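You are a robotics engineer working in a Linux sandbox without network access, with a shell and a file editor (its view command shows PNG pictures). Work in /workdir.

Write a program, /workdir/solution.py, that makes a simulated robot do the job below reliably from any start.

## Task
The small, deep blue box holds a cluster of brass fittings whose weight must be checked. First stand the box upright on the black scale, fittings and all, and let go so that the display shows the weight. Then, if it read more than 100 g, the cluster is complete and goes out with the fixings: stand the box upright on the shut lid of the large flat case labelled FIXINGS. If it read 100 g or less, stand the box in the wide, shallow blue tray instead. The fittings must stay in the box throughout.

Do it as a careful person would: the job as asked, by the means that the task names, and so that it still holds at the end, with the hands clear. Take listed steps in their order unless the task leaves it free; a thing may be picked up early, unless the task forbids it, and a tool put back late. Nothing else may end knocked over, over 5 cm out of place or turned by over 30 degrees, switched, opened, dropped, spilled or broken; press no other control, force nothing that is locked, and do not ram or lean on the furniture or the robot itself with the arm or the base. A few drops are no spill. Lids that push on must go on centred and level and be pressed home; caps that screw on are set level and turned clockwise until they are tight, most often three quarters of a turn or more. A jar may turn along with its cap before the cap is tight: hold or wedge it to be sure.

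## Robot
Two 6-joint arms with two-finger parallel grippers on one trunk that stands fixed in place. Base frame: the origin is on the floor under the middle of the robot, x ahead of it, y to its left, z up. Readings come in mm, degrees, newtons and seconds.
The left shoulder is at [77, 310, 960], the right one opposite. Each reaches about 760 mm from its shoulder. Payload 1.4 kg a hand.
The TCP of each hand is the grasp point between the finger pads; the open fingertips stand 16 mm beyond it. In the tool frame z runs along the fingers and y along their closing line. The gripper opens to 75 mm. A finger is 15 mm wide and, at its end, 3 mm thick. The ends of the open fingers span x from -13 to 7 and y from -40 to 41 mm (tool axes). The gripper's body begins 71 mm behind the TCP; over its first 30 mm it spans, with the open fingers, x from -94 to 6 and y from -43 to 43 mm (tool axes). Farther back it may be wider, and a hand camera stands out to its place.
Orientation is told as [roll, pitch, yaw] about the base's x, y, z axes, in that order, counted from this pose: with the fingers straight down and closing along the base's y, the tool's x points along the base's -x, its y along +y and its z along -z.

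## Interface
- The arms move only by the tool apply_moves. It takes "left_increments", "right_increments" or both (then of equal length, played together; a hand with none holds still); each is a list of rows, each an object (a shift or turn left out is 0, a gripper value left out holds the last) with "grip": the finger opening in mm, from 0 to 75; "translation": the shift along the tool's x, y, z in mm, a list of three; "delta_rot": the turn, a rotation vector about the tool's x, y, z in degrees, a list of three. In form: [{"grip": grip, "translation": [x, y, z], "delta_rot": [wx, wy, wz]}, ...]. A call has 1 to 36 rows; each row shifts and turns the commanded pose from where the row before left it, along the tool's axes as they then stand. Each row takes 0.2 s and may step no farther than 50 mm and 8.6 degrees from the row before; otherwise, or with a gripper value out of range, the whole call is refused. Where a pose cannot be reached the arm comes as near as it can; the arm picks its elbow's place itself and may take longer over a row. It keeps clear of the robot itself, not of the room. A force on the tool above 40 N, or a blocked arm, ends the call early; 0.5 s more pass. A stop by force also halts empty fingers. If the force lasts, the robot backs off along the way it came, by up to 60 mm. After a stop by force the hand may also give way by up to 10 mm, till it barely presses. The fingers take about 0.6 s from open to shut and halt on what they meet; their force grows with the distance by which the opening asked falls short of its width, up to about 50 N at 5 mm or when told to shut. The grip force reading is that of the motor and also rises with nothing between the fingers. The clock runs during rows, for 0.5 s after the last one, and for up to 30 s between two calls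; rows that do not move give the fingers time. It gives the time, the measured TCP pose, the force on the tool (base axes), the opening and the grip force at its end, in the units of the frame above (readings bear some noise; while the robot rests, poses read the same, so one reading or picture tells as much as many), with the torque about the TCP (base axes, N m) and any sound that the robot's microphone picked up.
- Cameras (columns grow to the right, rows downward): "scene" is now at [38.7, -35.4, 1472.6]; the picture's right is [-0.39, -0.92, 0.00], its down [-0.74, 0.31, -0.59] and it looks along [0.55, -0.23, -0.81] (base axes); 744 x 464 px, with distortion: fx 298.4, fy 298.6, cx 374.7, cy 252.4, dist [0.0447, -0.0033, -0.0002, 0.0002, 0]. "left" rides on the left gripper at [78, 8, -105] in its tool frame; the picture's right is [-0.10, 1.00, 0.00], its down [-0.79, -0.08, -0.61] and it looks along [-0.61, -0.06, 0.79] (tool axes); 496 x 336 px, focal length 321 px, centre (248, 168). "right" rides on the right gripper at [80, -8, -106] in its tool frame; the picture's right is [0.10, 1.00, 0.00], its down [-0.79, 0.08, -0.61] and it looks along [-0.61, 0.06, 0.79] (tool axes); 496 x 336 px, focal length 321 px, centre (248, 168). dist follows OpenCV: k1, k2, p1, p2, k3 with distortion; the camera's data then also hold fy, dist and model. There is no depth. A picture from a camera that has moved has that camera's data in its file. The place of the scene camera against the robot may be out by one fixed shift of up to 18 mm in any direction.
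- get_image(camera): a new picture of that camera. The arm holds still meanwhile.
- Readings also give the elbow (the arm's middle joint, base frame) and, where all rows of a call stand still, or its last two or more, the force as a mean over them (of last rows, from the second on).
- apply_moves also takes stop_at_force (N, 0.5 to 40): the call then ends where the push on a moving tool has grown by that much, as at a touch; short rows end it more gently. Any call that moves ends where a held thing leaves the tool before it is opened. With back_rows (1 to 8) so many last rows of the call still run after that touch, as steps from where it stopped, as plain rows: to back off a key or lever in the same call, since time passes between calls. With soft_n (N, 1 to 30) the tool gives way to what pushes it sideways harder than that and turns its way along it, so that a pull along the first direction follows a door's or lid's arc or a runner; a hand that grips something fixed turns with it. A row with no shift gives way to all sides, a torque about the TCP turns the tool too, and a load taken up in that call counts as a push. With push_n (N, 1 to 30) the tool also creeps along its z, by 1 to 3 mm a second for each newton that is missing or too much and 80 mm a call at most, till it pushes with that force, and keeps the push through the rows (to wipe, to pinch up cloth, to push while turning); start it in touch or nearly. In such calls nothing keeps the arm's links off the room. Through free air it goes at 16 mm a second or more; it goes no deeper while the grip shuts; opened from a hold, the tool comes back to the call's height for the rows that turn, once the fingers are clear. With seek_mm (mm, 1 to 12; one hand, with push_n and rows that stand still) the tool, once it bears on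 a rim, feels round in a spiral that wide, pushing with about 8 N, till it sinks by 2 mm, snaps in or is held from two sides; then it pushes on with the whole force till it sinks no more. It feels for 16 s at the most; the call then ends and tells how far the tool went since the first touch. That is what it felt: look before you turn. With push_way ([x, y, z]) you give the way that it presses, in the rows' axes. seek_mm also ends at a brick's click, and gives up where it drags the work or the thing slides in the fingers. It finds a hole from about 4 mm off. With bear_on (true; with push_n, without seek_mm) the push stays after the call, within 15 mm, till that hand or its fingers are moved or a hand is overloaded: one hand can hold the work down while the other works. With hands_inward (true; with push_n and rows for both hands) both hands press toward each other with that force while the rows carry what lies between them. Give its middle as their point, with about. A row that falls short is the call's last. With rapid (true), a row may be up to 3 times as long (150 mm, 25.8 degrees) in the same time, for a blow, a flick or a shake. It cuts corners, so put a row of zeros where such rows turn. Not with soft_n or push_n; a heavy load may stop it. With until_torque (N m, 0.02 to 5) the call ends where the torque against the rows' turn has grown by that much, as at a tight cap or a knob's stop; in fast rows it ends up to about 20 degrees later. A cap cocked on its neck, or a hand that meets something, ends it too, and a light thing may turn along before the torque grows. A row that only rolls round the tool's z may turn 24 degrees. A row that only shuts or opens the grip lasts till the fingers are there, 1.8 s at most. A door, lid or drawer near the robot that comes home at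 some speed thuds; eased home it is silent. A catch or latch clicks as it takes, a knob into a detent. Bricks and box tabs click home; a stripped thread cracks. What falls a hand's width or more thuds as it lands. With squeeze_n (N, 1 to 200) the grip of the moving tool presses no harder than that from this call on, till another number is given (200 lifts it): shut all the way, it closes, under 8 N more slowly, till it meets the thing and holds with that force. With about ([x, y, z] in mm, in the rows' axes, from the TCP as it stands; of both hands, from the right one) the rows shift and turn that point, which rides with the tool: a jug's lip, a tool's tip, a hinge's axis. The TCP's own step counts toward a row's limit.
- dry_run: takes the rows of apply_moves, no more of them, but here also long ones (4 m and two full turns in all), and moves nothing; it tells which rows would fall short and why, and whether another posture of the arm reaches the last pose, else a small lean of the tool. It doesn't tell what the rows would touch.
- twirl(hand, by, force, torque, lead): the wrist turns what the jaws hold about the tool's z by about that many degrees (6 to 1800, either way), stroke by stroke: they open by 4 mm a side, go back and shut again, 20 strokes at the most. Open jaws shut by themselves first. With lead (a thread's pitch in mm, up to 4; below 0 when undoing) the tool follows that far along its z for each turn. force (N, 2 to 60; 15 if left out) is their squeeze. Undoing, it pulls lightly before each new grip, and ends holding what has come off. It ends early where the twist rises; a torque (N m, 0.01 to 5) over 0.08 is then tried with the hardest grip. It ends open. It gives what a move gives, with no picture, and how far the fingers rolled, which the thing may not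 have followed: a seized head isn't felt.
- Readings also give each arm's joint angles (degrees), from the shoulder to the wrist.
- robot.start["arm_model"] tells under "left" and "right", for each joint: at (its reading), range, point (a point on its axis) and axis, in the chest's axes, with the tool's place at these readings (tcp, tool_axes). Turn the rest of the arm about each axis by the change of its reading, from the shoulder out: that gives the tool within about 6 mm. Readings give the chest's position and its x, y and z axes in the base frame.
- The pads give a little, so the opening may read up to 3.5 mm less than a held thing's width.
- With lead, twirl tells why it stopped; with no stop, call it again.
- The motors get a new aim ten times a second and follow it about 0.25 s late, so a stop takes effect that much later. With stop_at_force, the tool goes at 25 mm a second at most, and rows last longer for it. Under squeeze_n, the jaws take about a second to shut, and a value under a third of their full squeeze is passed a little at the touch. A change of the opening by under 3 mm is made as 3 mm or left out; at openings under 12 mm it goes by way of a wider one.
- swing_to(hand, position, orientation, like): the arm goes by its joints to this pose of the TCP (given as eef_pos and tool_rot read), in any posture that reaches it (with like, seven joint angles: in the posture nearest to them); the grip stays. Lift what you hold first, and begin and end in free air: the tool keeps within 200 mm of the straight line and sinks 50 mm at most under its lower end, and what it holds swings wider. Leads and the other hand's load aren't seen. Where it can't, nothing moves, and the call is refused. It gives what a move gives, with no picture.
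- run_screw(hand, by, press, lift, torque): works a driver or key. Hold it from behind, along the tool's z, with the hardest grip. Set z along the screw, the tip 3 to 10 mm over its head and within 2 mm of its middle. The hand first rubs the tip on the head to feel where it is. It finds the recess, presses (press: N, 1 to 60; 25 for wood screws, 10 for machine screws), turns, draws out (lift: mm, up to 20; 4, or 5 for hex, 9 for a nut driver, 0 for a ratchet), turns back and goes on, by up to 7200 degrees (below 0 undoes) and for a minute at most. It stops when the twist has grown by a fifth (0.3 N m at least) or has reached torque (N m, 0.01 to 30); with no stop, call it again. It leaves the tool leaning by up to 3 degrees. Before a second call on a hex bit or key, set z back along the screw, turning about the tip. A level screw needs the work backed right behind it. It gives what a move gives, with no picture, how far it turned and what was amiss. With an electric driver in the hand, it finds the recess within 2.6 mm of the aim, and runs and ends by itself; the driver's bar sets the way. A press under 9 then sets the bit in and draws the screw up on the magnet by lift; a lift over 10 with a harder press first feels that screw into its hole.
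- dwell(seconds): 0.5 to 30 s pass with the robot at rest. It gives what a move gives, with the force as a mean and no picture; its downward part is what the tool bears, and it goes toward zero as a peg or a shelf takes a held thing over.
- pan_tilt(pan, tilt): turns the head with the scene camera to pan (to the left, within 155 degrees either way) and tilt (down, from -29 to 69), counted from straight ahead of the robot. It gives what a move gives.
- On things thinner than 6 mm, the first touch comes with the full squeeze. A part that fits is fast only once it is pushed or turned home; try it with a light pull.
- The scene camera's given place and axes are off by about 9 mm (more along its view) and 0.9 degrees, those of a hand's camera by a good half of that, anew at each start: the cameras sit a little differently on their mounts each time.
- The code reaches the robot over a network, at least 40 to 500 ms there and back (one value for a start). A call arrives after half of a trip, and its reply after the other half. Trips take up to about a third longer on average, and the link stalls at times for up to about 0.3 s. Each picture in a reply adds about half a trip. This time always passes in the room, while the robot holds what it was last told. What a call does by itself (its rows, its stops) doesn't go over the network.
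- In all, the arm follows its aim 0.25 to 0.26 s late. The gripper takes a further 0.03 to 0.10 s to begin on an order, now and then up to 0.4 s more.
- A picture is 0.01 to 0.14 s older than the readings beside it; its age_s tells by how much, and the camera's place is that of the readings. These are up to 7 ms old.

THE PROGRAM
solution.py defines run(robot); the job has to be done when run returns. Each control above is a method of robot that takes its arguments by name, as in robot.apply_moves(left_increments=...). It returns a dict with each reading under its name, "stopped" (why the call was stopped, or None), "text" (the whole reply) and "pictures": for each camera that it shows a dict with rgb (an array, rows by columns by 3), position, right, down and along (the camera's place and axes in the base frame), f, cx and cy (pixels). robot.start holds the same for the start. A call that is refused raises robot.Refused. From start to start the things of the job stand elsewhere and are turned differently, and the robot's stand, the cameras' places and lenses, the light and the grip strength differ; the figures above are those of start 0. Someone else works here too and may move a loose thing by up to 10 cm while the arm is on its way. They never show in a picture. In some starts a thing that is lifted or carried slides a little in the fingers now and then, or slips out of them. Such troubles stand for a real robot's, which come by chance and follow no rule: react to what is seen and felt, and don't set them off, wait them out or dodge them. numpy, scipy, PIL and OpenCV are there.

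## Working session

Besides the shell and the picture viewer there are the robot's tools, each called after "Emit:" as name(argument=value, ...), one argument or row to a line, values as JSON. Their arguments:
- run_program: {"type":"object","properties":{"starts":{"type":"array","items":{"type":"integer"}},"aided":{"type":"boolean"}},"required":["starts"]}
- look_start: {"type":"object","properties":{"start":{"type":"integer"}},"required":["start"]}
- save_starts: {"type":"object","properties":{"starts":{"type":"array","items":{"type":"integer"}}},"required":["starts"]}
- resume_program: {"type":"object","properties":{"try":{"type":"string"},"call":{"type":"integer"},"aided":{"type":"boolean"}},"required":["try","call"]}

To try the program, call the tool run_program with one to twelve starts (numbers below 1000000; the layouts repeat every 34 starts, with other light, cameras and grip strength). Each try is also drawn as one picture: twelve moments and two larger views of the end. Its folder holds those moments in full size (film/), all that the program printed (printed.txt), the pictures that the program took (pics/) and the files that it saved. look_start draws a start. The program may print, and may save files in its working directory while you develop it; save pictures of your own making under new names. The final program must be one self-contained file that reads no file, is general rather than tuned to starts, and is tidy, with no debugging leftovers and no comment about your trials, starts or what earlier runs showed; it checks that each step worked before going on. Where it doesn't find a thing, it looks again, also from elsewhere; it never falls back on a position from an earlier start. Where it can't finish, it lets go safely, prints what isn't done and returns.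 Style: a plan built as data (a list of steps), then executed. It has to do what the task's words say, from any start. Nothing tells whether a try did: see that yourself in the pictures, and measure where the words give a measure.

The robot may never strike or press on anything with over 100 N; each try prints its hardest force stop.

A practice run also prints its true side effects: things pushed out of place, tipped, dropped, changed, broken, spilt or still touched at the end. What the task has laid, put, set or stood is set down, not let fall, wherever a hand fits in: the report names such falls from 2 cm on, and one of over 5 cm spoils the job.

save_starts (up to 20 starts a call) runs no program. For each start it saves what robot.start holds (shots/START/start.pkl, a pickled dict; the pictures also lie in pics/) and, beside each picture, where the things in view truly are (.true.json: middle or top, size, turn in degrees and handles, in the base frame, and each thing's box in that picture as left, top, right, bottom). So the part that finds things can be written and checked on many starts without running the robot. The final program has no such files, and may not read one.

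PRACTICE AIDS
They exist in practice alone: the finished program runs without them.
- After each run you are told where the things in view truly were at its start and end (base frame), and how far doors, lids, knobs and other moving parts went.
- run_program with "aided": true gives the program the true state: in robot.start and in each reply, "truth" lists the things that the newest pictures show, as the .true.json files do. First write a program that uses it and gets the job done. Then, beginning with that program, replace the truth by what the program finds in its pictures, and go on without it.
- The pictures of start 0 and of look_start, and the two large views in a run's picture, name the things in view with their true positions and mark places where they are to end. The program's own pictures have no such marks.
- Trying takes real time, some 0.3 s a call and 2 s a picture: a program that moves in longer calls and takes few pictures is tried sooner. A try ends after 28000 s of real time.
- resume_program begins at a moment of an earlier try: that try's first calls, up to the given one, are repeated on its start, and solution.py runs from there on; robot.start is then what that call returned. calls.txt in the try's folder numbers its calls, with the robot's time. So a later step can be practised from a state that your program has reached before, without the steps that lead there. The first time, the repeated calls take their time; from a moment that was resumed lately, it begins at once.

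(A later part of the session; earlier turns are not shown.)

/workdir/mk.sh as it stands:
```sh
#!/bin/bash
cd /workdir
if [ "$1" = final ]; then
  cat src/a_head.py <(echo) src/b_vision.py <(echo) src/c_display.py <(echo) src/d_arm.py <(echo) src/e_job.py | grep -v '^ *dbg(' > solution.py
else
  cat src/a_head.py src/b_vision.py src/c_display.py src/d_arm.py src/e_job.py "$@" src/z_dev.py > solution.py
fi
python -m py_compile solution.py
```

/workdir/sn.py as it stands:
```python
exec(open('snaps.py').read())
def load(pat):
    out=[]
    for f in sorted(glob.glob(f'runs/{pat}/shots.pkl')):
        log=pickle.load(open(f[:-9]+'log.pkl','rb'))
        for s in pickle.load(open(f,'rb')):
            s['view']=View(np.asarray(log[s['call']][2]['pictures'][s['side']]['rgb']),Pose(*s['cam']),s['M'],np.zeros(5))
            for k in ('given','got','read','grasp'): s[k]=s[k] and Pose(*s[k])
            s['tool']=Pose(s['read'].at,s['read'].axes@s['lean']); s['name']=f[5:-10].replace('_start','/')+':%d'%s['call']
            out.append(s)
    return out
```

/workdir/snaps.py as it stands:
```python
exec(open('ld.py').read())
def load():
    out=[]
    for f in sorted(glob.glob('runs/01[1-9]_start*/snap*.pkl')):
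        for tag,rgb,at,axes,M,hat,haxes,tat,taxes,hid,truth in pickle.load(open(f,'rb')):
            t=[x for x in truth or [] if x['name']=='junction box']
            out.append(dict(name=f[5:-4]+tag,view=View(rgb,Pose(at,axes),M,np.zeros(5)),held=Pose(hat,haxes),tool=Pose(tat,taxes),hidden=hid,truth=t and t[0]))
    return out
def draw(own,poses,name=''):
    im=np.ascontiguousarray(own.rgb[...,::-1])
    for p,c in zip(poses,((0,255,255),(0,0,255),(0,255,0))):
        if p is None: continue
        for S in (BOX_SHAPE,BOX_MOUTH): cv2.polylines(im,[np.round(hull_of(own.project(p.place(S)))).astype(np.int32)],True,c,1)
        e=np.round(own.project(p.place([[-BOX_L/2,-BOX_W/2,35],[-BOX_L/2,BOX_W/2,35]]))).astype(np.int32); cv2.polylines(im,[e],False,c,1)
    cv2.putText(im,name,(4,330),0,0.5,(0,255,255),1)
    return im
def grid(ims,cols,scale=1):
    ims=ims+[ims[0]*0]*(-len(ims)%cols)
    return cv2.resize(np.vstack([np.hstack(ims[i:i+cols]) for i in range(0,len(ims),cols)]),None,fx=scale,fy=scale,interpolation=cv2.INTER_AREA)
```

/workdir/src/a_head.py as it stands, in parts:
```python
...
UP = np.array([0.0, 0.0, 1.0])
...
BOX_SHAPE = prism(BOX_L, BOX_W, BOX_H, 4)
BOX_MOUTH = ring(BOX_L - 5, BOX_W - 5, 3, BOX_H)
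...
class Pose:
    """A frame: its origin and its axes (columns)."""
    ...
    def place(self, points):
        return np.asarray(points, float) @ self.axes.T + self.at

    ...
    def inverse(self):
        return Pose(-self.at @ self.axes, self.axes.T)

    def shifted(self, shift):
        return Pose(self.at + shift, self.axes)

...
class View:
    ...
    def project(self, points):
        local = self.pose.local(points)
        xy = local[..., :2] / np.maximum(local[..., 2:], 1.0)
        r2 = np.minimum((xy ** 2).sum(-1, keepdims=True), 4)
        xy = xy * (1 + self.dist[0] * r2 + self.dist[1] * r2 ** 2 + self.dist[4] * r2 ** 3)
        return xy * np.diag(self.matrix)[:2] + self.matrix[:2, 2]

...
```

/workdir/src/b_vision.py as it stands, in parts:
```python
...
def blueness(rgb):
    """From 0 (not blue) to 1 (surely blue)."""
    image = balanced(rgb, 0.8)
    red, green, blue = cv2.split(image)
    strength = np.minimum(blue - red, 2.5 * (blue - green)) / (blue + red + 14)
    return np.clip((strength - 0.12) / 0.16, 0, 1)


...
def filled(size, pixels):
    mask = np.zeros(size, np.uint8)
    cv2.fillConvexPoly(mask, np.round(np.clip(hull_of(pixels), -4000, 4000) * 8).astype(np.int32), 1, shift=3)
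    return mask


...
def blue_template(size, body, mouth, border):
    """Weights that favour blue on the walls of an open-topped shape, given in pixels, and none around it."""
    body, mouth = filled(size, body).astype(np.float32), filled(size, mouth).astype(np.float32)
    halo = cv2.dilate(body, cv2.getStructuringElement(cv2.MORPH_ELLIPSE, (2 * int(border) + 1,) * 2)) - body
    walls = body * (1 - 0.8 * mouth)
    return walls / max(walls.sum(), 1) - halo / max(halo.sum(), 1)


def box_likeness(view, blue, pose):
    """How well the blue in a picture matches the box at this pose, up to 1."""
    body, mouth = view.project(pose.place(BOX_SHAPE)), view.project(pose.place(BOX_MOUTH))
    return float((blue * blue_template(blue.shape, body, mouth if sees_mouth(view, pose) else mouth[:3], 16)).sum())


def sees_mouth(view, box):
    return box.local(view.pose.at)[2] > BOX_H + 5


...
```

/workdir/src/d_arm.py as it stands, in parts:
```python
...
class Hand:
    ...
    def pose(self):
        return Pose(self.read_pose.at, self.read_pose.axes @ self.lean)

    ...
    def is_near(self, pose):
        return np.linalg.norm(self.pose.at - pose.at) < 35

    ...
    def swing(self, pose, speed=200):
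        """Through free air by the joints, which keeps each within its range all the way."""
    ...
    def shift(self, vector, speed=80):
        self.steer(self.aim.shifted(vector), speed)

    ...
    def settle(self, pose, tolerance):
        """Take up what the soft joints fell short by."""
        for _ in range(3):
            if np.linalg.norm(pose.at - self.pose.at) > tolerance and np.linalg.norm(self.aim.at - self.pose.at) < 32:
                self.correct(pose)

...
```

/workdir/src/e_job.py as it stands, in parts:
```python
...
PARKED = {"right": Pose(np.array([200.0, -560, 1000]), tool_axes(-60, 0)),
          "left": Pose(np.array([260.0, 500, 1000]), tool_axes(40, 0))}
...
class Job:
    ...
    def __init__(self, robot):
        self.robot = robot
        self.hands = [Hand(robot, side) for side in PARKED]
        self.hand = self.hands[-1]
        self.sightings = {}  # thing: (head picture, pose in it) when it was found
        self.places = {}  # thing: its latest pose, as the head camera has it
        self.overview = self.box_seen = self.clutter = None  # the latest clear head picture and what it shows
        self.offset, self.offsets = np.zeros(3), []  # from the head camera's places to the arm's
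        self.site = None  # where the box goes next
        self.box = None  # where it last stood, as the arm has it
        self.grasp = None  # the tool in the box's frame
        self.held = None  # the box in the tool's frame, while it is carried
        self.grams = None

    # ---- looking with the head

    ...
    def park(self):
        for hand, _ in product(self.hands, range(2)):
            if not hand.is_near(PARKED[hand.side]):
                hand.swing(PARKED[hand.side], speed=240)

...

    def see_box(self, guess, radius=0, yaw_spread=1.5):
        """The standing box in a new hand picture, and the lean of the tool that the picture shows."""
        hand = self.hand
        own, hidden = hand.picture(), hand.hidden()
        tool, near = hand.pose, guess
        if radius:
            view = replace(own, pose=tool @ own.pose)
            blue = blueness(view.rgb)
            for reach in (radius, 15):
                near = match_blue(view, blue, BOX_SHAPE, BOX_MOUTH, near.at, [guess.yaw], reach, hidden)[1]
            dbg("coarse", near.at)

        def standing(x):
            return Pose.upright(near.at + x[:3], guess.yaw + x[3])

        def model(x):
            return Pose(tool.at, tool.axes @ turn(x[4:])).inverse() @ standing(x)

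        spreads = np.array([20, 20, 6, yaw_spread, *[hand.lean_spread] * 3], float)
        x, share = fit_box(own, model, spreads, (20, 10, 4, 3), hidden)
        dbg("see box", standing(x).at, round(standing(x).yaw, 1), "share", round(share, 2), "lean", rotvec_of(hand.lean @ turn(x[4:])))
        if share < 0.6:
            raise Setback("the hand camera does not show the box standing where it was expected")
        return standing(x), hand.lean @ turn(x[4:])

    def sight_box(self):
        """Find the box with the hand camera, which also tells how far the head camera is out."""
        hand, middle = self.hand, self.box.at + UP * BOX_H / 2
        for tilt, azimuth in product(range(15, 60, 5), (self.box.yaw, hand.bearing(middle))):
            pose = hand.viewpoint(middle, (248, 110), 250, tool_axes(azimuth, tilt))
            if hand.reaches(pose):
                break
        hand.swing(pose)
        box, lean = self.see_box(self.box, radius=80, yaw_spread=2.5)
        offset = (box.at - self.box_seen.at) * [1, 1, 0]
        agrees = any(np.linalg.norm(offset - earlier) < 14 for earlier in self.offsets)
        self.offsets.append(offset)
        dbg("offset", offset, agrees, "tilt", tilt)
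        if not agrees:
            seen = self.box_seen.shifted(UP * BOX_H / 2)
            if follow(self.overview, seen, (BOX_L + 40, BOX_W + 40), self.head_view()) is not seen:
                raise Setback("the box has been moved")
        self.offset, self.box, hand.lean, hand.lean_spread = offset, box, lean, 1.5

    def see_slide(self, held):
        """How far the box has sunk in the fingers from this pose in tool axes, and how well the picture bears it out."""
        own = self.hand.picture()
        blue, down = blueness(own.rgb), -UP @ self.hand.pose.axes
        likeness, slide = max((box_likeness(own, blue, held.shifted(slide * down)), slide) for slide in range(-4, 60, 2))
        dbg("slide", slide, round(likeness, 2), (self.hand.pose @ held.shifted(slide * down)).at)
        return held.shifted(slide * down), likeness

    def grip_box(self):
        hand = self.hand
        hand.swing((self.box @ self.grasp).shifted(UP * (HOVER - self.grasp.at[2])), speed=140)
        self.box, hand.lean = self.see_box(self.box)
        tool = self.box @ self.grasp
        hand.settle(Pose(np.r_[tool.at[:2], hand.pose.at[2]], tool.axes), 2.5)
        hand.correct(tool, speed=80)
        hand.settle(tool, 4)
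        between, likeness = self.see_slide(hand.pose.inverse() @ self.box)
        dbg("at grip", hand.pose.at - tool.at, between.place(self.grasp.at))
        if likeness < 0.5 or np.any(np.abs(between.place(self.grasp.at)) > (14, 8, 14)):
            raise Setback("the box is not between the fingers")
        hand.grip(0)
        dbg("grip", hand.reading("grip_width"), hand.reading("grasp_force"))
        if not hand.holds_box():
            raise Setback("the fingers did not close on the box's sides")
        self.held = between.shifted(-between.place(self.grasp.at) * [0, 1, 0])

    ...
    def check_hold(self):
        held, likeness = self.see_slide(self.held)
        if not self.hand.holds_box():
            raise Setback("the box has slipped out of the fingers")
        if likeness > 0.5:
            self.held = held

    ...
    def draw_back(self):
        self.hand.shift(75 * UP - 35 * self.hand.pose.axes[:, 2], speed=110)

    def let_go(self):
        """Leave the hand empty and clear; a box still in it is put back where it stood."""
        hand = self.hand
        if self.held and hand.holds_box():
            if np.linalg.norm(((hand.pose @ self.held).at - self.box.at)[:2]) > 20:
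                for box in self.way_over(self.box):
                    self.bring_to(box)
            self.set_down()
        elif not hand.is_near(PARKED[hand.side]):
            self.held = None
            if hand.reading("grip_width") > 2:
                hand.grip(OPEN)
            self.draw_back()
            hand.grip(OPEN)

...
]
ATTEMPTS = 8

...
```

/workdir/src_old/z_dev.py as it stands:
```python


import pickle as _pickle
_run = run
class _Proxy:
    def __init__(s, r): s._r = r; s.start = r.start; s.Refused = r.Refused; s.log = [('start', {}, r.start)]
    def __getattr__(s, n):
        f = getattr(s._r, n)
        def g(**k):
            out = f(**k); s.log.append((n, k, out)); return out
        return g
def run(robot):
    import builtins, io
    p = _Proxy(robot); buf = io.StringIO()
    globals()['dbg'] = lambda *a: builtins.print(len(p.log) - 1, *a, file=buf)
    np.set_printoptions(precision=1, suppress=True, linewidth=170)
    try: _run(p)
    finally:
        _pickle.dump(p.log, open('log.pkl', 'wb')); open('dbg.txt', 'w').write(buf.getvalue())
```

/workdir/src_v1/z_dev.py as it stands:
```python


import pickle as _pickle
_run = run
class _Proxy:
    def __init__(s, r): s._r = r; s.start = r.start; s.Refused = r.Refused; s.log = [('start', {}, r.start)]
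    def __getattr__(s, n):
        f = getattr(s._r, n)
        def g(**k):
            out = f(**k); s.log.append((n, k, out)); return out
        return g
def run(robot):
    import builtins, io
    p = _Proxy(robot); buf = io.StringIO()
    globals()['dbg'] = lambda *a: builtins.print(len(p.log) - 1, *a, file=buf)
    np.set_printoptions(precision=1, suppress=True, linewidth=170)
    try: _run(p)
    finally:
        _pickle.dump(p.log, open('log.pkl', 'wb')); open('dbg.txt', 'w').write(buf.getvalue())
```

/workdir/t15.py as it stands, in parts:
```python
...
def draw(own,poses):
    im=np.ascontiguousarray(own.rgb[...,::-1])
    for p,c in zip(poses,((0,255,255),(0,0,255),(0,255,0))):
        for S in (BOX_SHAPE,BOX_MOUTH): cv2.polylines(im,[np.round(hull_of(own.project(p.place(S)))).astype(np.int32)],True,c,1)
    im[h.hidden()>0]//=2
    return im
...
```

```bash
cd /workdir && python - <<'E'
def sub(p,*pairs):
    s=open(p).read()
    for a,b in pairs:
        assert s.count(a)==1,(p,a,s.count(a))
        s=s.replace(a,b)
    open(p,'w').write(s)
open('sub.py','w').write('''def sub(p,*pairs):
    s=open(p).read()
    for a,b in pairs:
        assert s.count(a)==1,(p,a,s.count(a))
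        s=s.replace(a,b)
    open(p,'w').write(s)
''')
sub('src/b_vision.py',('''    """How well the blue in a picture matches the box at this pose, up to 1."""
    body, mouth = view.project(pose.place(BOX_SHAPE)), view.project(pose.place(BOX_MOUTH))
    return float((blue * blue_template(blue.shape, body, mouth if sees_mouth(view, pose) else mouth[:3], 16)).sum())
''','''    """How well the blue in a picture matches the box at this pose, up to 1; a glossy top may mirror its foot."""
    body, mouth, mirror = (view.project(pose.place(part)) for part in (BOX_SHAPE, BOX_MOUTH, BOX_SHAPE * [1, 1, -0.5]))
    template = blue_template(blue.shape, body, mouth if sees_mouth(view, pose) else mouth[:3], 16)
    return float((blue * np.where(filled(blue.shape, mirror), np.maximum(template, 0), template)).sum())
'''))
E
cat > t30.py <<'E'
exec(open('sn.py').read())
for s in load(sys.argv[1]):
    if s['kind']!='slide' or not s['truth']: continue
    v=s['view']; blue=blueness(v.rgb); down=-UP@s['tool'].axes
    sags=np.arange(-4,60,2); sc=np.array([box_likeness(v,blue,s['given'].shifted(g*down)) for g in sags])
    old=(s['got'].at-s['given'].at)@down
    tr=(s['tool']@s['given']).at[2]+35-s['truth']['centre'][2]
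    far=sc[np.abs(sags-sags[sc.argmax()])>12].max()
    if old!=0 or sags[sc.argmax()]!=0: print(s['name'],'old %d %.2f new %d %.2f far %.2f'%(round(old),s['extra'],sags[sc.argmax()],sc.max(),far),'true+bias',round(tr),'open' if s['width']>65 else '')
E
python t30.py '013*'
```

```text
013/15:64 old 34 0.64 new 0 0.82 far 0.64 true+bias -9 open
013/15:81 old 2 0.71 new 0 0.89 far 0.64 true+bias -8 open
013/15:85 old -2 0.89 new -2 0.89 far 0.53 true+bias -9 
013/16:66 old 38 0.67 new 4 0.84 far 0.67 true+bias 8 open
013/16:85 old 2 0.78 new 0 0.86 far 0.65 true+bias 8 open
013/16:90 old 24 0.91 new 24 0.91 far 0.72 true+bias 32 
013/16:118 old 20 0.92 new 20 0.92 far 0.75 true+bias 28 
013/16:140 old 2 0.71 new 2 0.89 far 0.69 true+bias 9 open
013/16:147 old 6 0.92 new 4 0.92 far 0.61 true+bias 15 
013/16:150 old 0 0.92 new -2 0.92 far 0.63 true+bias 10 
013/16:183 old -2 0.85 new -2 0.85 far 0.53 true+bias 8 
013/2:19 old 0 0.60 new -4 0.72 far 0.42 true+bias 4 open
013/2:23 old -2 0.66 new -4 0.73 far 0.39 true+bias 6 
013/2:26 old 0 0.64 new -2 0.72 far 0.41 true+bias 7 
013/2:29 old 0 0.69 new -2 0.77 far 0.42 true+bias 9 
013/2:65 old 36 0.71 new 2 0.84 far 0.71 true+bias 9 open
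013/2:84 old 6 0.68 new 2 0.82 far 0.66 true+bias 9 open
013/2:88 old 30 0.74 new 30 0.74 far 0.56 true+bias 38 
013/2:110 old 38 0.59 new -2 0.72 far 0.59 true+bias 4 open
013/22:81 old 38 0.73 new 2 0.90 far 0.73 true+bias 8 open
013/22:97 old 2 0.70 new 0 0.90 far 0.68 true+bias 8 open
013/22:102 old -2 0.91 new -2 0.93 far 0.57 true+bias 9 
013/22:105 old 2 0.91 new 0 0.93 far 0.55 true+bias 10 
013/22:108 old 0 0.90 new -2 0.91 far 0.55 true+bias 9 
013/22:135 old -2 0.79 new -2 0.79 far 0.36 true+bias 0 open
013/5:98 old -4 0.81 new -4 0.81 far 0.45 true+bias 2 open
013/5:102 old 2 0.87 new 0 0.88 far 0.54 true+bias 7 
013/5:106 old 0 0.87 new -2 0.88 far 0.54 true+bias 6 
```

```bash
cd /workdir && python - <<'E'
from sub import sub
sub('src/e_job.py',
('''    def see_box(self, guess, radius=0, yaw_spread=1.5):
        """The standing box in a new hand picture, and the lean of the tool that the picture shows."""
''','''    def see_box(self, guess, radius=0, yaw_spread=1.5, lean_spread=0.4):
        """The standing box in a new hand picture, and the lean of the tool that the picture shows."""
'''),
("*[hand.lean_spread] * 3]","*[lean_spread] * 3]"),
("radius=80, yaw_spread=2.5)","radius=80, yaw_spread=2.5, lean_spread=hand.lean_spread)"),
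("    def see_slide(self, held):","    def see_slide(self, held, slides):"),
("for slide in range(-4, 60, 2))","for slide in slides)"),
("self.see_slide(hand.pose.inverse() @ self.box)","self.see_slide(hand.pose.inverse() @ self.box, range(-4, 9, 2))"),
("self.see_slide(self.held)","self.see_slide(self.held, range(0, 60, 2))"),
('''        tool = self.box @ self.grasp
        hand.settle(Pose(''','''        tool, self.at_box = self.box @ self.grasp, True
        hand.settle(Pose('''),
('''        self.grams = None

''','''        self.at_box = False  # whether the fingers are down at its sides
        self.grams = None

'''),
('''        self.hand.shift(75 * UP - 35 * self.hand.pose.axes[:, 2], speed=110)
''','''        self.hand.shift(75 * UP - 35 * self.hand.pose.axes[:, 2], speed=110)
        self.at_box = False
'''),
("        elif not hand.is_near(PARKED[hand.side]):\n            self.held","        elif self.at_box:\n            self.held"),
("                hand.swing(PARKED[hand.side], speed=240)","                hand.swing(PARKED[hand.side] @ Pose(np.zeros(3), hand.lean), speed=240)"),
("ATTEMPTS = 8","ATTEMPTS = 10"),
)
E
./mk.sh
```

```text
(no output)
```

Emit:
run_program(
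  starts=[2,4,6,11,12,14,17,18,20,21,23,24],
  aided=true,
)

```text
start 2: the program ran to its end; ended at 120 s after 90 calls; force stops 0; side effects: none; picture: runs/014_start2/film.png
truly, at the start (base frame, mm): junction box middle [480.0, 99.0, 770.0], turned 135.0 degrees; mixing scale middle [702.0, 152.0, 744.0], turned -132.0 degrees; organizer lid middle [539.0, -297.0, 799.0], turned to -0.0 degrees (shut 0.0, open 110.0); organizer latch middle [368.0, -227.0, 794.0], turned to -0.0 degrees (shut 0.0, open 70.0); abrasive disc middle [272.0, -138.0, 766.0], turned 135.0 degrees; abrasive disc carton middle [255.0, -163.0, 750.0], turned -135.0 degrees; masking tape roll middle [364.0, -46.0, 759.0], turned 135.0 degrees; brass elbow middle [460.0, 117.0, 746.0], turned 135.0 degrees; wire nut middle [407.0, -322.0, 751.0], turned -177.0 degrees; corner bracket middle [463.0, -265.0, 759.0], turned 149.0 degrees; corner bracket middle [506.0, -223.0, 759.0], turned 164.0 degrees; brass tee middle [492.0, 86.0, 746.0], turned 135.0 degrees; screw organizer middle [539.0, -298.0, 766.0], turned -135.0 degrees; driver bit middle [562.0, -166.0, 742.0], turned 135.0 degrees; mixing scale tare button middle [602.0, 169.0, 754.0], slid to -0.0 (shut 0.0, open 2.0); driver bit middle [604.0, -123.0, 742.0], turned 135.0 degrees
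truly, at the end (base frame, mm): junction box middle [510.0, -268.0, 845.0], turned 127.0 degrees; mixing scale middle [702.0, 152.0, 744.0], turned -132.0 degrees; organizer lid middle [539.0, -297.0, 799.0], turned to -0.0 degrees (shut 0.0, open 110.0); wire nut middle [477.0, -477.0, 751.0], turned -179.0 degrees; wire nut middle [407.0, -322.0, 751.0], turned -177.0 degrees; wire nut middle [520.0, -435.0, 751.0], turned 140.0 degrees; organizer latch middle [368.0, -227.0, 794.0], turned to -0.0 degrees (shut 0.0, open 70.0)
truly, parts that move: organizer lid turns from 0 (shut) to 110 (open) degrees: -0 at the start, -0 to -0 on the way, -0 at the end; organizer latch turns from 0 (shut) to 70 (open) degrees: -0 at the start, -0 to -0 on the way, -0 at the end; mixing scale tare button slides from 0 (shut) to 2 (open) mm: -0 at the start, -0 to -0 on the way, -0 at the end
The scale reads 130 g.
Done.

start 4: the program ran to its end; ended at 218 s after 125 calls; force stops 0; side effects: none; picture: runs/014_start4/film.png
truly, at the start (base frame, mm): junction box middle [551.0, 170.0, 770.0], turned 135.0 degrees; mixing scale middle [703.0, 246.0, 744.0], turned -131.0 degrees; organizer lid middle [610.0, -226.0, 799.0], turned to -0.0 degrees (shut 0.0, open 110.0); abrasive disc middle [343.0, -67.0, 766.0], turned 135.0 degrees; abrasive disc carton middle [325.0, -92.0, 750.0], turned -135.0 degrees; organizer latch middle [439.0, -156.0, 794.0], turned to -0.0 degrees (shut 0.0, open 70.0); masking tape roll middle [435.0, 25.0, 759.0], turned 135.0 degrees; wire nut middle [477.0, -251.0, 751.0], turned -177.0 degrees; corner bracket middle [576.0, -152.0, 759.0], turned 164.0 degrees
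truly, at the end (base frame, mm): junction box middle [581.0, -195.0, 845.0], turned 136.0 degrees; mixing scale middle [703.0, 246.0, 744.0], turned -131.0 degrees; organizer lid middle [610.0, -226.0, 799.0], turned to -0.0 degrees (shut 0.0, open 110.0)
truly, parts that move: organizer lid turns from 0 (shut) to 110 (open) degrees: -0 at the start, -0 to -0 on the way, -0 at the end; organizer latch turns from 0 (shut) to 70 (open) degrees: -0 at the start, -0 to -0 on the way, -0 at the end; mixing scale tare button slides from 0 (shut) to 2 (open) mm: -0 at the start, -0 to -0 on the way, -0 at the end
The scale reads 130 g.
Setback: the box has slid too far in the fingers.
Setback: the left arm was stopped: stopped in row 6 (left hand): the held thing left the tool; the commanded pose is now the measured one.
Done.

start 6: the program ran to its end; ended at 162 s after 115 calls; force stops 0; side effects: none; picture: runs/014_start6/film.png
truly, at the start (base frame, mm): junction box middle [516.0, 135.0, 770.0], turned 135.0 degrees; mixing scale middle [682.0, 233.0, 744.0], turned 43.0 degrees; organizer lid middle [575.0, -261.0, 799.0], turned to -0.0 degrees (shut 0.0, open 110.0); abrasive disc middle [308.0, -103.0, 766.0], turned 135.0 degrees; organizer latch middle [403.0, -191.0, 794.0], turned to -0.0 degrees (shut 0.0, open 70.0); abrasive disc carton middle [290.0, -127.0, 750.0], turned -135.0 degrees; masking tape roll middle [400.0, -11.0, 759.0], turned 135.0 degrees; wire nut middle [442.0, -286.0, 751.0], turned -177.0 degrees; corner bracket middle [499.0, -230.0, 759.0], turned 149.0 degrees; brass elbow middle [495.0, 152.0, 746.0], turned 135.0 degrees; corner bracket middle [541.0, -187.0, 759.0], turned 164.0 degrees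; brass tee middle [527.0, 121.0, 746.0], turned 135.0 degrees; driver bit middle [597.0, -130.0, 742.0], turned 135.0 degrees; screw organizer middle [574.0, -263.0, 766.0], turned -135.0 degrees; driver bit middle [640.0, -88.0, 742.0], turned 135.0 degrees; wire nut middle [555.0, -400.0, 751.0], turned 140.0 degrees
truly, at the end (base frame, mm): junction box middle [546.0, -233.0, 845.0], turned 132.0 degrees; mixing scale middle [682.0, 233.0, 744.0], turned 43.0 degrees; organizer lid middle [575.0, -261.0, 799.0], turned to -0.0 degrees (shut 0.0, open 110.0); wire nut middle [442.0, -286.0, 751.0], turned -177.0 degrees
truly, parts that move: organizer lid turns from 0 (shut) to 110 (open) degrees: -0 at the start, -0 to -0 on the way, -0 at the end; organizer latch turns from 0 (shut) to 70 (open) degrees: -0 at the start, -0 to -0 on the way, -0 at the end; mixing scale tare button slides from 0 (shut) to 2 (open) mm: -0 at the start, -0 to -0 on the way, -0 at the end
The scale reads 130 g.
Setback: the lid is out of reach.
Done.

start 11: the program ran to its end; ended at 154 s after 85 calls; force stops 0; side effects: none; picture: runs/014_start11/film.png
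truly, at the start (base frame, mm): junction box middle [551.0, 170.0, 770.0], turned 135.0 degrees; mixing scale middle [677.0, 277.0, 744.0], turned -38.0 degrees; organizer lid middle [610.0, -226.0, 799.0], turned to -0.0 degrees (shut 0.0, open 110.0); abrasive disc middle [343.0, -67.0, 766.0], turned 135.0 degrees; abrasive disc carton middle [325.0, -92.0, 750.0], turned -135.0 degrees; organizer latch middle [439.0, -156.0, 794.0], turned to -0.0 degrees (shut 0.0, open 70.0); masking tape roll middle [435.0, 25.0, 759.0], turned 135.0 degrees; brass tee middle [562.0, 157.0, 746.0], turned 135.0 degrees; wire nut middle [477.0, -251.0, 751.0], turned -177.0 degrees; corner bracket middle [576.0, -152.0, 759.0], turned 164.0 degrees; mixing scale tare button middle [669.0, 175.0, 754.0], slid to -0.0 (shut 0.0, open 2.0); screw organizer middle [609.0, -228.0, 766.0], turned -135.0 degrees; driver bit middle [675.0, -53.0, 742.0], turned 135.0 degrees; wire nut middle [590.0, -364.0, 751.0], turned 140.0 degrees
truly, at the end (base frame, mm): junction box middle [589.0, -193.0, 845.0], turned 138.0 degrees; mixing scale middle [677.0, 277.0, 744.0], turned -38.0 degrees; organizer lid middle [610.0, -226.0, 799.0], turned to -0.0 degrees (shut 0.0, open 110.0)
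truly, parts that move: organizer lid turns from 0 (shut) to 110 (open) degrees: -0 at the start, -0 to -0 on the way, -0 at the end; organizer latch turns from 0 (shut) to 70 (open) degrees: -0 at the start, -0 to -0 on the way, -0 at the end; mixing scale tare button slides from 0 (shut) to 2 (open) mm: -0 at the start, -0 to -0 on the way, -0 at the end
The scale reads 130 g.
Done.

start 12: the program ran to its end; ended at 111 s after 87 calls; force stops 0; side effects: none; picture: runs/014_start12/film.png
truly, at the start (base frame, mm): junction box middle [516.0, 135.0, 770.0], turned 135.0 degrees; mixing scale middle [675.0, 200.0, 744.0], turned 50.0 degrees; organizer lid middle [575.0, -261.0, 799.0], turned to -0.0 degrees (shut 0.0, open 110.0); abrasive disc middle [308.0, -103.0, 766.0], turned 135.0 degrees; organizer latch middle [403.0, -191.0, 794.0], turned to -0.0 degrees (shut 0.0, open 70.0); abrasive disc carton middle [290.0, -127.0, 750.0], turned -135.0 degrees; masking tape roll middle [400.0, -11.0, 759.0], turned 135.0 degrees; wire nut middle [442.0, -286.0, 751.0], turned -177.0 degrees; corner bracket middle [499.0, -230.0, 759.0], turned 149.0 degrees; corner bracket middle [541.0, -187.0, 759.0], turned 164.0 degrees; driver bit middle [597.0, -130.0, 742.0], turned 135.0 degrees; brass tee middle [527.0, 121.0, 746.0], turned 135.0 degrees; screw organizer middle [574.0, -263.0, 766.0], turned -135.0 degrees; driver bit middle [640.0, -88.0, 742.0], turned 135.0 degrees; wire nut middle [555.0, -400.0, 751.0], turned 140.0 degrees; corner bracket middle [612.0, -343.0, 759.0], turned 142.0 degrees
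truly, at the end (base frame, mm): junction box middle [545.0, -237.0, 845.0], turned 133.0 degrees; mixing scale middle [675.0, 200.0, 744.0], turned 50.0 degrees; organizer lid middle [575.0, -261.0, 799.0], turned to -0.0 degrees (shut 0.0, open 110.0); wire nut middle [442.0, -286.0, 751.0], turned -177.0 degrees
truly, parts that move: organizer lid turns from 0 (shut) to 110 (open) degrees: -0 at the start, -0 to -0 on the way, -0 at the end; organizer latch turns from 0 (shut) to 70 (open) degrees: -0 at the start, -0 to -0 on the way, -0 at the end; mixing scale tare button slides from 0 (shut) to 2 (open) mm: -0 at the start, -0 to -0 on the way, -0 at the end
The scale reads 130 g.
Done.

start 14: the program ran to its end; ended at 122 s after 84 calls; force stops 0; side effects: none; picture: runs/014_start14/film.png
truly, at the start (base frame, mm): junction box middle [516.0, 135.0, 770.0], turned 135.0 degrees; mixing scale middle [687.0, 206.0, 744.0], turned -130.0 degrees; organizer lid middle [575.0, -261.0, 799.0], turned to -0.0 degrees (shut 0.0, open 110.0); abrasive disc middle [308.0, -103.0, 766.0], turned 135.0 degrees; organizer latch middle [403.0, -191.0, 794.0], turned to -0.0 degrees (shut 0.0, open 70.0); abrasive disc carton middle [290.0, -127.0, 750.0], turned -135.0 degrees; masking tape roll middle [400.0, -11.0, 759.0], turned 135.0 degrees; wire nut middle [442.0, -286.0, 751.0], turned -177.0 degrees; corner bracket middle [499.0, -230.0, 759.0], turned 149.0 degrees; driver bit middle [597.0, -130.0, 742.0], turned 135.0 degrees; brass tee middle [527.0, 121.0, 746.0], turned 135.0 degrees; brass elbow middle [495.0, 152.0, 746.0], turned 135.0 degrees; screw organizer middle [574.0, -263.0, 766.0], turned -135.0 degrees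; driver bit middle [640.0, -88.0, 742.0], turned 135.0 degrees; wire nut middle [555.0, -400.0, 751.0], turned 140.0 degrees
truly, at the end (base frame, mm): junction box middle [558.0, -232.0, 845.0], turned 132.0 degrees; mixing scale middle [687.0, 206.0, 744.0], turned -130.0 degrees; organizer lid middle [575.0, -261.0, 799.0], turned to -0.0 degrees (shut 0.0, open 110.0); wire nut middle [513.0, -442.0, 751.0], turned -179.0 degrees
truly, parts that move: organizer lid turns from 0 (shut) to 110 (open) degrees: -0 at the start, -0 to -0 on the way, -0 at the end; organizer latch turns from 0 (shut) to 70 (open) degrees: -0 at the start, -0 to -0 on the way, -0 at the end; mixing scale tare button slides from 0 (shut) to 2 (open) mm: -0 at the start, -0 to -0 on the way, -0 at the end
The scale reads 130 g.
Done.

start 17: the program ran to its end; ended at 335 s after 225 calls; force stops 0; side effects: none; picture: runs/014_start17/film.png
truly, at the start (base frame, mm): junction box middle [586.0, 135.0, 770.0], turned 135.0 degrees; mixing scale middle [721.0, 276.0, 744.0], turned -136.0 degrees; organizer lid middle [645.0, -261.0, 799.0], turned to -0.0 degrees (shut 0.0, open 110.0); abrasive disc middle [378.0, -103.0, 766.0], turned 135.0 degrees; abrasive disc carton middle [361.0, -127.0, 750.0], turned -135.0 degrees; organizer latch middle [474.0, -191.0, 794.0], turned to -0.0 degrees (shut 0.0, open 70.0); masking tape roll middle [470.0, -11.0, 759.0], turned 135.0 degrees; wire nut middle [513.0, -286.0, 751.0], turned -177.0 degrees; mixing scale tare button middle [621.0, 300.0, 754.0], slid to -0.0 (shut 0.0, open 2.0); corner bracket middle [569.0, -230.0, 759.0], turned 149.0 degrees
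truly, at the end (base frame, mm): junction box middle [635.0, -242.0, 845.0], turned -176.0 degrees; mixing scale middle [721.0, 276.0, 744.0], turned -136.0 degrees; organizer lid middle [645.0, -261.0, 799.0], turned to -0.0 degrees (shut 0.0, open 110.0)
truly, parts that move: organizer lid turns from 0 (shut) to 110 (open) degrees: -0 at the start, -0 to -0 on the way, -0 at the end; organizer latch turns from 0 (shut) to 70 (open) degrees: -0 at the start, -0 to -0 on the way, -0 at the end; mixing scale tare button slides from 0 (shut) to 2 (open) mm: -0 at the start, -0 to -0 on the way, -0 at the end
The scale reads 130 g.
Setback: the left arm was stopped: stopped in row 4 (left hand): the held thing left the tool; the commanded pose is now the measured one.
Setback: the left arm was stopped: stopped in row 1 (left hand): the held thing left the tool; the commanded pose is now the measured one.
Setback: the box has slid too far in the fingers.
Setback: the box has slid too far in the fingers.
Done.

start 18: the program ran to its end; ended at 177 s after 107 calls; force stops 0; side effects: none; picture: runs/014_start18/film.png
truly, at the start (base frame, mm): junction box middle [480.0, 99.0, 770.0], turned 135.0 degrees; mixing scale middle [617.0, 199.0, 744.0], turned 61.0 degrees; organizer lid middle [539.0, -297.0, 799.0], turned to -0.0 degrees (shut 0.0, open 110.0); organizer latch middle [368.0, -227.0, 794.0], turned to -0.0 degrees (shut 0.0, open 70.0); abrasive disc middle [272.0, -138.0, 766.0], turned 135.0 degrees; abrasive disc carton middle [255.0, -163.0, 750.0], turned -135.0 degrees; masking tape roll middle [364.0, -46.0, 759.0], turned 135.0 degrees; brass elbow middle [460.0, 117.0, 746.0], turned 135.0 degrees; corner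 bracket middle [463.0, -265.0, 759.0], turned 149.0 degrees; wire nut middle [407.0, -322.0, 751.0], turned -177.0 degrees; corner bracket middle [506.0, -223.0, 759.0], turned 164.0 degrees; brass tee middle [492.0, 86.0, 746.0], turned 135.0 degrees; driver bit middle [562.0, -166.0, 742.0], turned 135.0 degrees; screw organizer middle [539.0, -298.0, 766.0], turned -135.0 degrees; driver bit middle [604.0, -123.0, 742.0], turned 135.0 degrees; wire nut middle [520.0, -435.0, 751.0], turned 140.0 degrees
truly, at the end (base frame, mm): junction box middle [506.0, -264.0, 845.0], turned 128.0 degrees; mixing scale middle [617.0, 199.0, 744.0], turned 61.0 degrees; organizer lid middle [539.0, -297.0, 799.0], turned to -0.0 degrees (shut 0.0, open 110.0); wire nut middle [407.0, -322.0, 751.0], turned -177.0 degrees; wire nut middle [520.0, -435.0, 751.0], turned 140.0 degrees; organizer latch middle [368.0, -227.0, 794.0], turned to -0.0 degrees (shut 0.0, open 70.0)
truly, parts that move: organizer lid turns from 0 (shut) to 110 (open) degrees: -0 at the start, -0 to -0 on the way, -0 at the end; organizer latch turns from 0 (shut) to 70 (open) degrees: -0 at the start, -0 to -0 on the way, -0 at the end; mixing scale tare button slides from 0 (shut) to 2 (open) mm: -0 at the start, -0 to -0 on the way, -0 at the end
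The scale reads 130 g.
Setback: the box has slipped out of the fingers.
Setback: the left arm was stopped: stopped in row 1 (left hand): the held thing left the tool; the commanded pose is now the measured one.
Done.

start 20: the program ran to its end; ended at 122 s after 85 calls; force stops 0; side effects: none; picture: runs/014_start20/film.png
truly, at the start (base frame, mm): junction box middle [480.0, 99.0, 770.0], turned 135.0 degrees; mixing scale middle [621.0, 175.0, 744.0], turned 134.0 degrees; organizer lid middle [539.0, -297.0, 799.0], turned to -0.0 degrees (shut 0.0, open 110.0); organizer latch middle [368.0, -227.0, 794.0], turned to -0.0 degrees (shut 0.0, open 70.0); abrasive disc middle [272.0, -138.0, 766.0], turned 135.0 degrees; abrasive disc carton middle [255.0, -163.0, 750.0], turned -135.0 degrees; masking tape roll middle [364.0, -46.0, 759.0], turned 135.0 degrees; brass elbow middle [460.0, 117.0, 746.0], turned 135.0 degrees; brass tee middle [492.0, 86.0, 746.0], turned 135.0 degrees; wire nut middle [407.0, -322.0, 751.0], turned -177.0 degrees; corner bracket middle [506.0, -223.0, 759.0], turned 164.0 degrees; driver bit middle [562.0, -166.0, 742.0], turned 135.0 degrees; screw organizer middle [539.0, -298.0, 766.0], turned -135.0 degrees; driver bit middle [604.0, -123.0, 742.0], turned 135.0 degrees; wire nut middle [520.0, -435.0, 751.0], turned 140.0 degrees; corner bracket middle [576.0, -378.0, 759.0], turned 142.0 degrees
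truly, at the end (base frame, mm): junction box middle [524.0, -257.0, 845.0], turned 128.0 degrees; mixing scale middle [621.0, 175.0, 744.0], turned 134.0 degrees; organizer lid middle [539.0, -297.0, 799.0], turned to -0.0 degrees (shut 0.0, open 110.0); wire nut middle [477.0, -477.0, 751.0], turned -179.0 degrees; wire nut middle [407.0, -322.0, 751.0], turned -177.0 degrees; organizer latch middle [368.0, -227.0, 794.0], turned to -0.0 degrees (shut 0.0, open 70.0); wire nut middle [520.0, -435.0, 751.0], turned 140.0 degrees
truly, parts that move: organizer lid turns from 0 (shut) to 110 (open) degrees: -0 at the start, -0 to -0 on the way, -0 at the end; organizer latch turns from 0 (shut) to 70 (open) degrees: -0 at the start, -0 to -0 on the way, -0 at the end; mixing scale tare button slides from 0 (shut) to 2 (open) mm: -0 at the start, -0 to -0 on the way, -0 at the end
The scale reads 130 g.
Done.

start 21: the program ran to its end; ended at 252 s after 138 calls; force stops 0; side effects: none; picture: runs/014_start21/film.png
truly, at the start (base frame, mm): junction box middle [480.0, 99.0, 770.0], turned 135.0 degrees; mixing scale middle [646.0, 184.0, 744.0], turned -37.0 degrees; organizer lid middle [539.0, -297.0, 799.0], turned to -0.0 degrees (shut 0.0, open 110.0); abrasive disc middle [272.0, -138.0, 766.0], turned 135.0 degrees; organizer latch middle [368.0, -227.0, 794.0], turned to -0.0 degrees (shut 0.0, open 70.0); abrasive disc carton middle [255.0, -163.0, 750.0], turned -135.0 degrees; masking tape roll middle [364.0, -46.0, 759.0], turned 135.0 degrees; brass elbow middle [460.0, 117.0, 746.0], turned 135.0 degrees; brass tee middle [492.0, 86.0, 746.0], turned 135.0 degrees; wire nut middle [407.0, -322.0, 751.0], turned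 -177.0 degrees; corner bracket middle [463.0, -265.0, 759.0], turned 149.0 degrees; driver bit middle [562.0, -166.0, 742.0], turned 135.0 degrees; screw organizer middle [539.0, -298.0, 766.0], turned -135.0 degrees; driver bit middle [604.0, -123.0, 742.0], turned 135.0 degrees; mixing scale tare button middle [638.0, 82.0, 754.0], slid to -0.0 (shut 0.0, open 2.0); wire nut middle [520.0, -435.0, 751.0], turned 140.0 degrees
truly, at the end (base frame, mm): junction box middle [659.0, 201.0, 788.0], turned 164.0 degrees; mixing scale middle [646.0, 184.0, 744.0], turned -37.0 degrees; organizer lid middle [539.0, -297.0, 799.0], turned to -0.0 degrees (shut 0.0, open 110.0); wire nut middle [407.0, -322.0, 751.0], turned -177.0 degrees; wire nut middle [520.0, -435.0, 751.0], turned 140.0 degrees; organizer latch middle [368.0, -227.0, 794.0], turned to -0.0 degrees (shut 0.0, open 70.0)
truly, parts that move: organizer lid turns from 0 (shut) to 110 (open) degrees: -0 at the start, -0 to -0 on the way, -0 at the end; organizer latch turns from 0 (shut) to 70 (open) degrees: -0 at the start, -0 to -0 on the way, -0 at the end; mixing scale tare button slides from 0 (shut) to 2 (open) mm: -0 at the start, -0 to -0 on the way, -0 at the end
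The scale reads 130 g.
Setback: the hand camera does not show the box standing where it was expected.
Setback: the hand camera does not show the box standing where it was expected.
Setback: the hand camera does not show the box standing where it was expected.
Setback: the hand camera does not show the box standing where it was expected.
Setback: the hand camera does not show the box standing where it was expected.
Setback: the hand camera does not show the box standing where it was expected.
Setback: the hand camera does not show the box standing where it was expected.
Setback: the hand camera does not show the box standing where it was expected.
Setback: the hand camera does not show the box standing where it was expected.
Setback: the hand camera does not show the box standing where it was expected.
Stopped: it went amiss at every attempt. Not done: stand the box on the FIXINGS case; move it in from the case's edge

start 23: the program ran to its end; ended at 175 s after 131 calls; force stops 0; side effects: none; picture: runs/014_start23/film.png
truly, at the start (base frame, mm): junction box middle [480.0, 99.0, 770.0], turned 135.0 degrees; mixing scale middle [649.0, 225.0, 744.0], turned 52.0 degrees; organizer lid middle [539.0, -297.0, 799.0], turned to -0.0 degrees (shut 0.0, open 110.0); organizer latch middle [368.0, -227.0, 794.0], turned to -0.0 degrees (shut 0.0, open 70.0); abrasive disc middle [272.0, -138.0, 766.0], turned 135.0 degrees; abrasive disc carton middle [255.0, -163.0, 750.0], turned -135.0 degrees; masking tape roll middle [364.0, -46.0, 759.0], turned 135.0 degrees; wire nut middle [407.0, -322.0, 751.0], turned -177.0 degrees; corner bracket middle [463.0, -265.0, 759.0], turned 149.0 degrees; corner bracket middle [506.0, -223.0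, 759.0], turned 164.0 degrees; driver bit middle [562.0, -166.0, 742.0], turned 135.0 degrees; screw organizer middle [539.0, -298.0, 766.0], turned -135.0 degrees; brass tee middle [492.0, 86.0, 746.0], turned 135.0 degrees; driver bit middle [604.0, -123.0, 742.0], turned 135.0 degrees; brass elbow middle [460.0, 117.0, 746.0], turned 135.0 degrees; wire nut middle [520.0, -435.0, 751.0], turned 140.0 degrees
truly, at the end (base frame, mm): junction box middle [519.0, -292.0, 845.0], turned -177.0 degrees; mixing scale middle [649.0, 225.0, 744.0], turned 52.0 degrees; organizer lid middle [539.0, -297.0, 799.0], turned to -0.0 degrees (shut 0.0, open 110.0); wire nut middle [407.0, -322.0, 751.0], turned -177.0 degrees; wire nut middle [520.0, -435.0, 751.0], turned 140.0 degrees; organizer latch middle [368.0, -227.0, 794.0], turned to -0.0 degrees (shut 0.0, open 70.0)
truly, parts that move: organizer lid turns from 0 (shut) to 110 (open) degrees: -0 at the start, -0 to -0 on the way, -0 at the end; organizer latch turns from 0 (shut) to 70 (open) degrees: -0 at the start, -0 to -0 on the way, -0 at the end; mixing scale tare button slides from 0 (shut) to 2 (open) mm: -0 at the start, -0 to -0 on the way, -0 at the end
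The scale reads 130 g.
Done.

start 24: the program ran to its end; ended at 184 s after 137 calls; force stops 0; side effects: none; picture: runs/014_start24/film.png
truly, at the start (base frame, mm): junction box middle [480.0, 170.0, 770.0], turned 135.0 degrees; mixing scale middle [682.0, 216.0, 744.0], turned 27.0 degrees; organizer lid middle [539.0, -226.0, 799.0], turned to -0.0 degrees (shut 0.0, open 110.0); organizer latch middle [368.0, -156.0, 794.0], turned to -0.0 degrees (shut 0.0, open 70.0); abrasive disc middle [272.0, -67.0, 766.0], turned 135.0 degrees; abrasive disc carton middle [255.0, -92.0, 750.0], turned -135.0 degrees; masking tape roll middle [364.0, 25.0, 759.0], turned 135.0 degrees; wire nut middle [407.0, -251.0, 751.0], turned -177.0 degrees; corner bracket middle [463.0, -194.0, 759.0], turned 149.0 degrees; corner bracket middle [506.0, -152.0, 759.0], turned 164.0 degrees; driver bit middle [562.0, -95.0, 742.0], turned 135.0 degrees; screw organizer middle [539.0, -228.0, 766.0], turned -135.0 degrees; driver bit middle [604.0, -53.0, 742.0], turned 135.0 degrees; brass tee middle [492.0, 157.0, 746.0], turned 135.0 degrees; wire nut middle [520.0, -364.0, 751.0], turned 140.0 degrees; brass elbow middle [460.0, 187.0, 746.0], turned 135.0 degrees
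truly, at the end (base frame, mm): junction box middle [499.0, -211.0, 845.0], turned 131.0 degrees; mixing scale middle [682.0, 216.0, 744.0], turned 27.0 degrees; organizer lid middle [539.0, -226.0, 799.0], turned to -0.0 degrees (shut 0.0, open 110.0); wire nut middle [477.0, -407.0, 751.0], turned -179.0 degrees; wire nut middle [407.0, -251.0, 751.0], turned -177.0 degrees; wire nut middle [520.0, -364.0, 751.0], turned 140.0 degrees
truly, parts that move: organizer lid turns from 0 (shut) to 110 (open) degrees: -0 at the start, -0 to -0 on the way, -0 at the end; organizer latch turns from 0 (shut) to 70 (open) degrees: -0 at the start, -0 to -0 on the way, -0 at the end; mixing scale tare button slides from 0 (shut) to 2 (open) mm: -0 at the start, -0 to -0 on the way, -0 at the end
The scale reads 130 g.
Setback: the box has slid too far in the fingers.
Setback: the box has slipped out of the fingers.
Setback: the left arm was stopped: stopped in row 1 (left hand): the held thing left the tool; the commanded pose is now the measured one.
Done.
```

```bash
cd /workdir && grep "see box\|coarse\|offset" runs/014_start21/dbg.txt | cut -c1-150 | head -14; echo; grep "see box\|offset\|goal\|grasp\|SETB" runs/014_start6/dbg.txt | cut -c1-150; echo; grep "MET\|landed\|goal\|offset" runs/014_start23/dbg.txt | cut -c1-180
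cat > t29.py <<'E'
exec(open('sn.py').read())
S=[s for s in load(sys.argv[1]) if s['kind']=='box']
ims=[]
for s in S:
    if len(sys.argv)==2 or s['name'] in sys.argv[2:]:
        got=s['got'] and Pose(s['tool'].at,s['read'].axes@s['extra'][0]).inverse()@s['got']
        ims.append(draw(s['view'],[s['tool'].inverse()@s['given'],got],s['name']))
cv2.imwrite('v/s1.png',grid(ims[:6],3))
E
python t29.py 014_start21
```

```text
11 coarse [487.   82.2 735. ]
11 see box [479.7  91.9 736.9] -45.1 share 0.98 lean [-1.   4.2 -0.7]
11 offset [ -4.4 -10.2   0. ] False tilt 15
15 see box [477.3  93.1 743.9] -45.6 share 0.96 lean [-0.9  4.3 -0.8]
53 coarse [667.2 186.1 753. ]
53 see box [662.9 188.3 757.6] -10.2 share 0.97 lean [-1.7  3.9 -0.3]
53 offset [-2.4 -7.6  0. ] True tilt 20
56 see box [654.8 192.4 757.6] -10.2 share 0.49 lean [-1.6  3.9 -0.5]
62 coarse [665.8 187.6 753. ]
62 see box [663.3 188.5 758.1] -10.2 share 0.99 lean [-1.7  3.7 -0.2]
62 offset [-2.1 -7.4  0. ] True tilt 20
65 see box [655.  190.7 758.8] -10.2 share 0.48 lean [-1.6  3.7 -0.4]
71 coarse [669.  187.5 753. ]
71 see box [663.5 188.6 758. ] -10.5 share 0.98 lean [-1.7  3.6 -0.1]

8 grasp (0, 18) left 20 0 32 70
8 grasp (0, 18) left 28 0 32 37
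11 see box [516.2 134.8 730.7] -44.2 share 0.99 lean [-1.9 -0.5  1. ]
11 offset [12.9 -7.4 -0. ] False tilt 15
15 see box [514.7 134.3 730.8] -44.1 share 0.99 lean [-2.  -0.5  1. ]
20 goal [644.4 245.2 753. ] 16 [-9.9 30.6  0. ]
55 grasp (0, -30) left 60 12 32 77
58 see box [644.7 242.  750.3] -6.2 share 0.97 lean [-1.7 -1.3  1.3]
58 offset [14.8 -8.2 -0. ] True tilt 20
61 see box [647.1 241.  746.1] -6.0 share 1.0 lean [-1.6 -0.7  1.2]
68 goal None inf None
68 SETBACK the lid is out of reach
78 grasp (0, -30) left 63 12 39 80
81 see box [650.5 240.7 751.2] -6.3 share 0.98 lean [-1.5 -1.9  1.3]
81 offset [15.3 -8.5 -0. ] True tilt 20
84 see box [652.5 239.5 746. ] -6.4 share 1.0 lean [-1.5 -0.9  1.2]
91 goal [ 547.5 -235.1  806. ] 16 [ -1.2 -46.   -4. ]

6 MET True {}
11 offset [10.6 -0.9 -0. ] False tilt 15
22 goal [602.2 230.9 753. ] 16 [-7.  32.4  0. ]
44 landed [604.9 231.2 750.7] [-0.  -0.5 -7.1] [-5.7 -4.6 -3.  -3.9 -5.  -2.7 -6.3 -0.7  0.  -0.3] pressing [-0.6 -1.1 13.7]
56 MET True [('scale', array([-8.7, 32. ,  0. ])), ('lid', array([-424.8, -320.9,  -57. ]))]
61 offset [12.9 -1.3 -0. ] True tilt 15
70 goal [ 549.5 -143.7  806. ] 4 [-117.2 -103.9   -4. ]
92 landed [ 553.7 -146.7  800.1] [ -0.8  -1.4 -32. ] [-4.8 -4.6 -4.6 -1.  -7.6 -2.4 -1.  -1.3 -0.3] pressing [-0.2  2.2  6.1]
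98 MET True [('scale', array([-350.3, -133. ,   53. ])), ('lid', array([-119. ,  -96.4,   -4. ]))]
103 offset [ 20.5 -12.3  -0. ] True tilt 15
110 goal [ 530.  -290.6  806. ] 0 [  0. -30.  -4.]
125 landed [ 528.4 -291.2  812.8] [-0.3  0.3  1. ] [-5.2 -3.4 -4.6 -5.1 -1.9  0.  -0.3] pressing [-1.5 -0.4 10.9]
131 MET True [('scale', array([-488.1, -189.8,   53. ])), ('lid', array([  6.1, -15.5,  -4. ]))]
```

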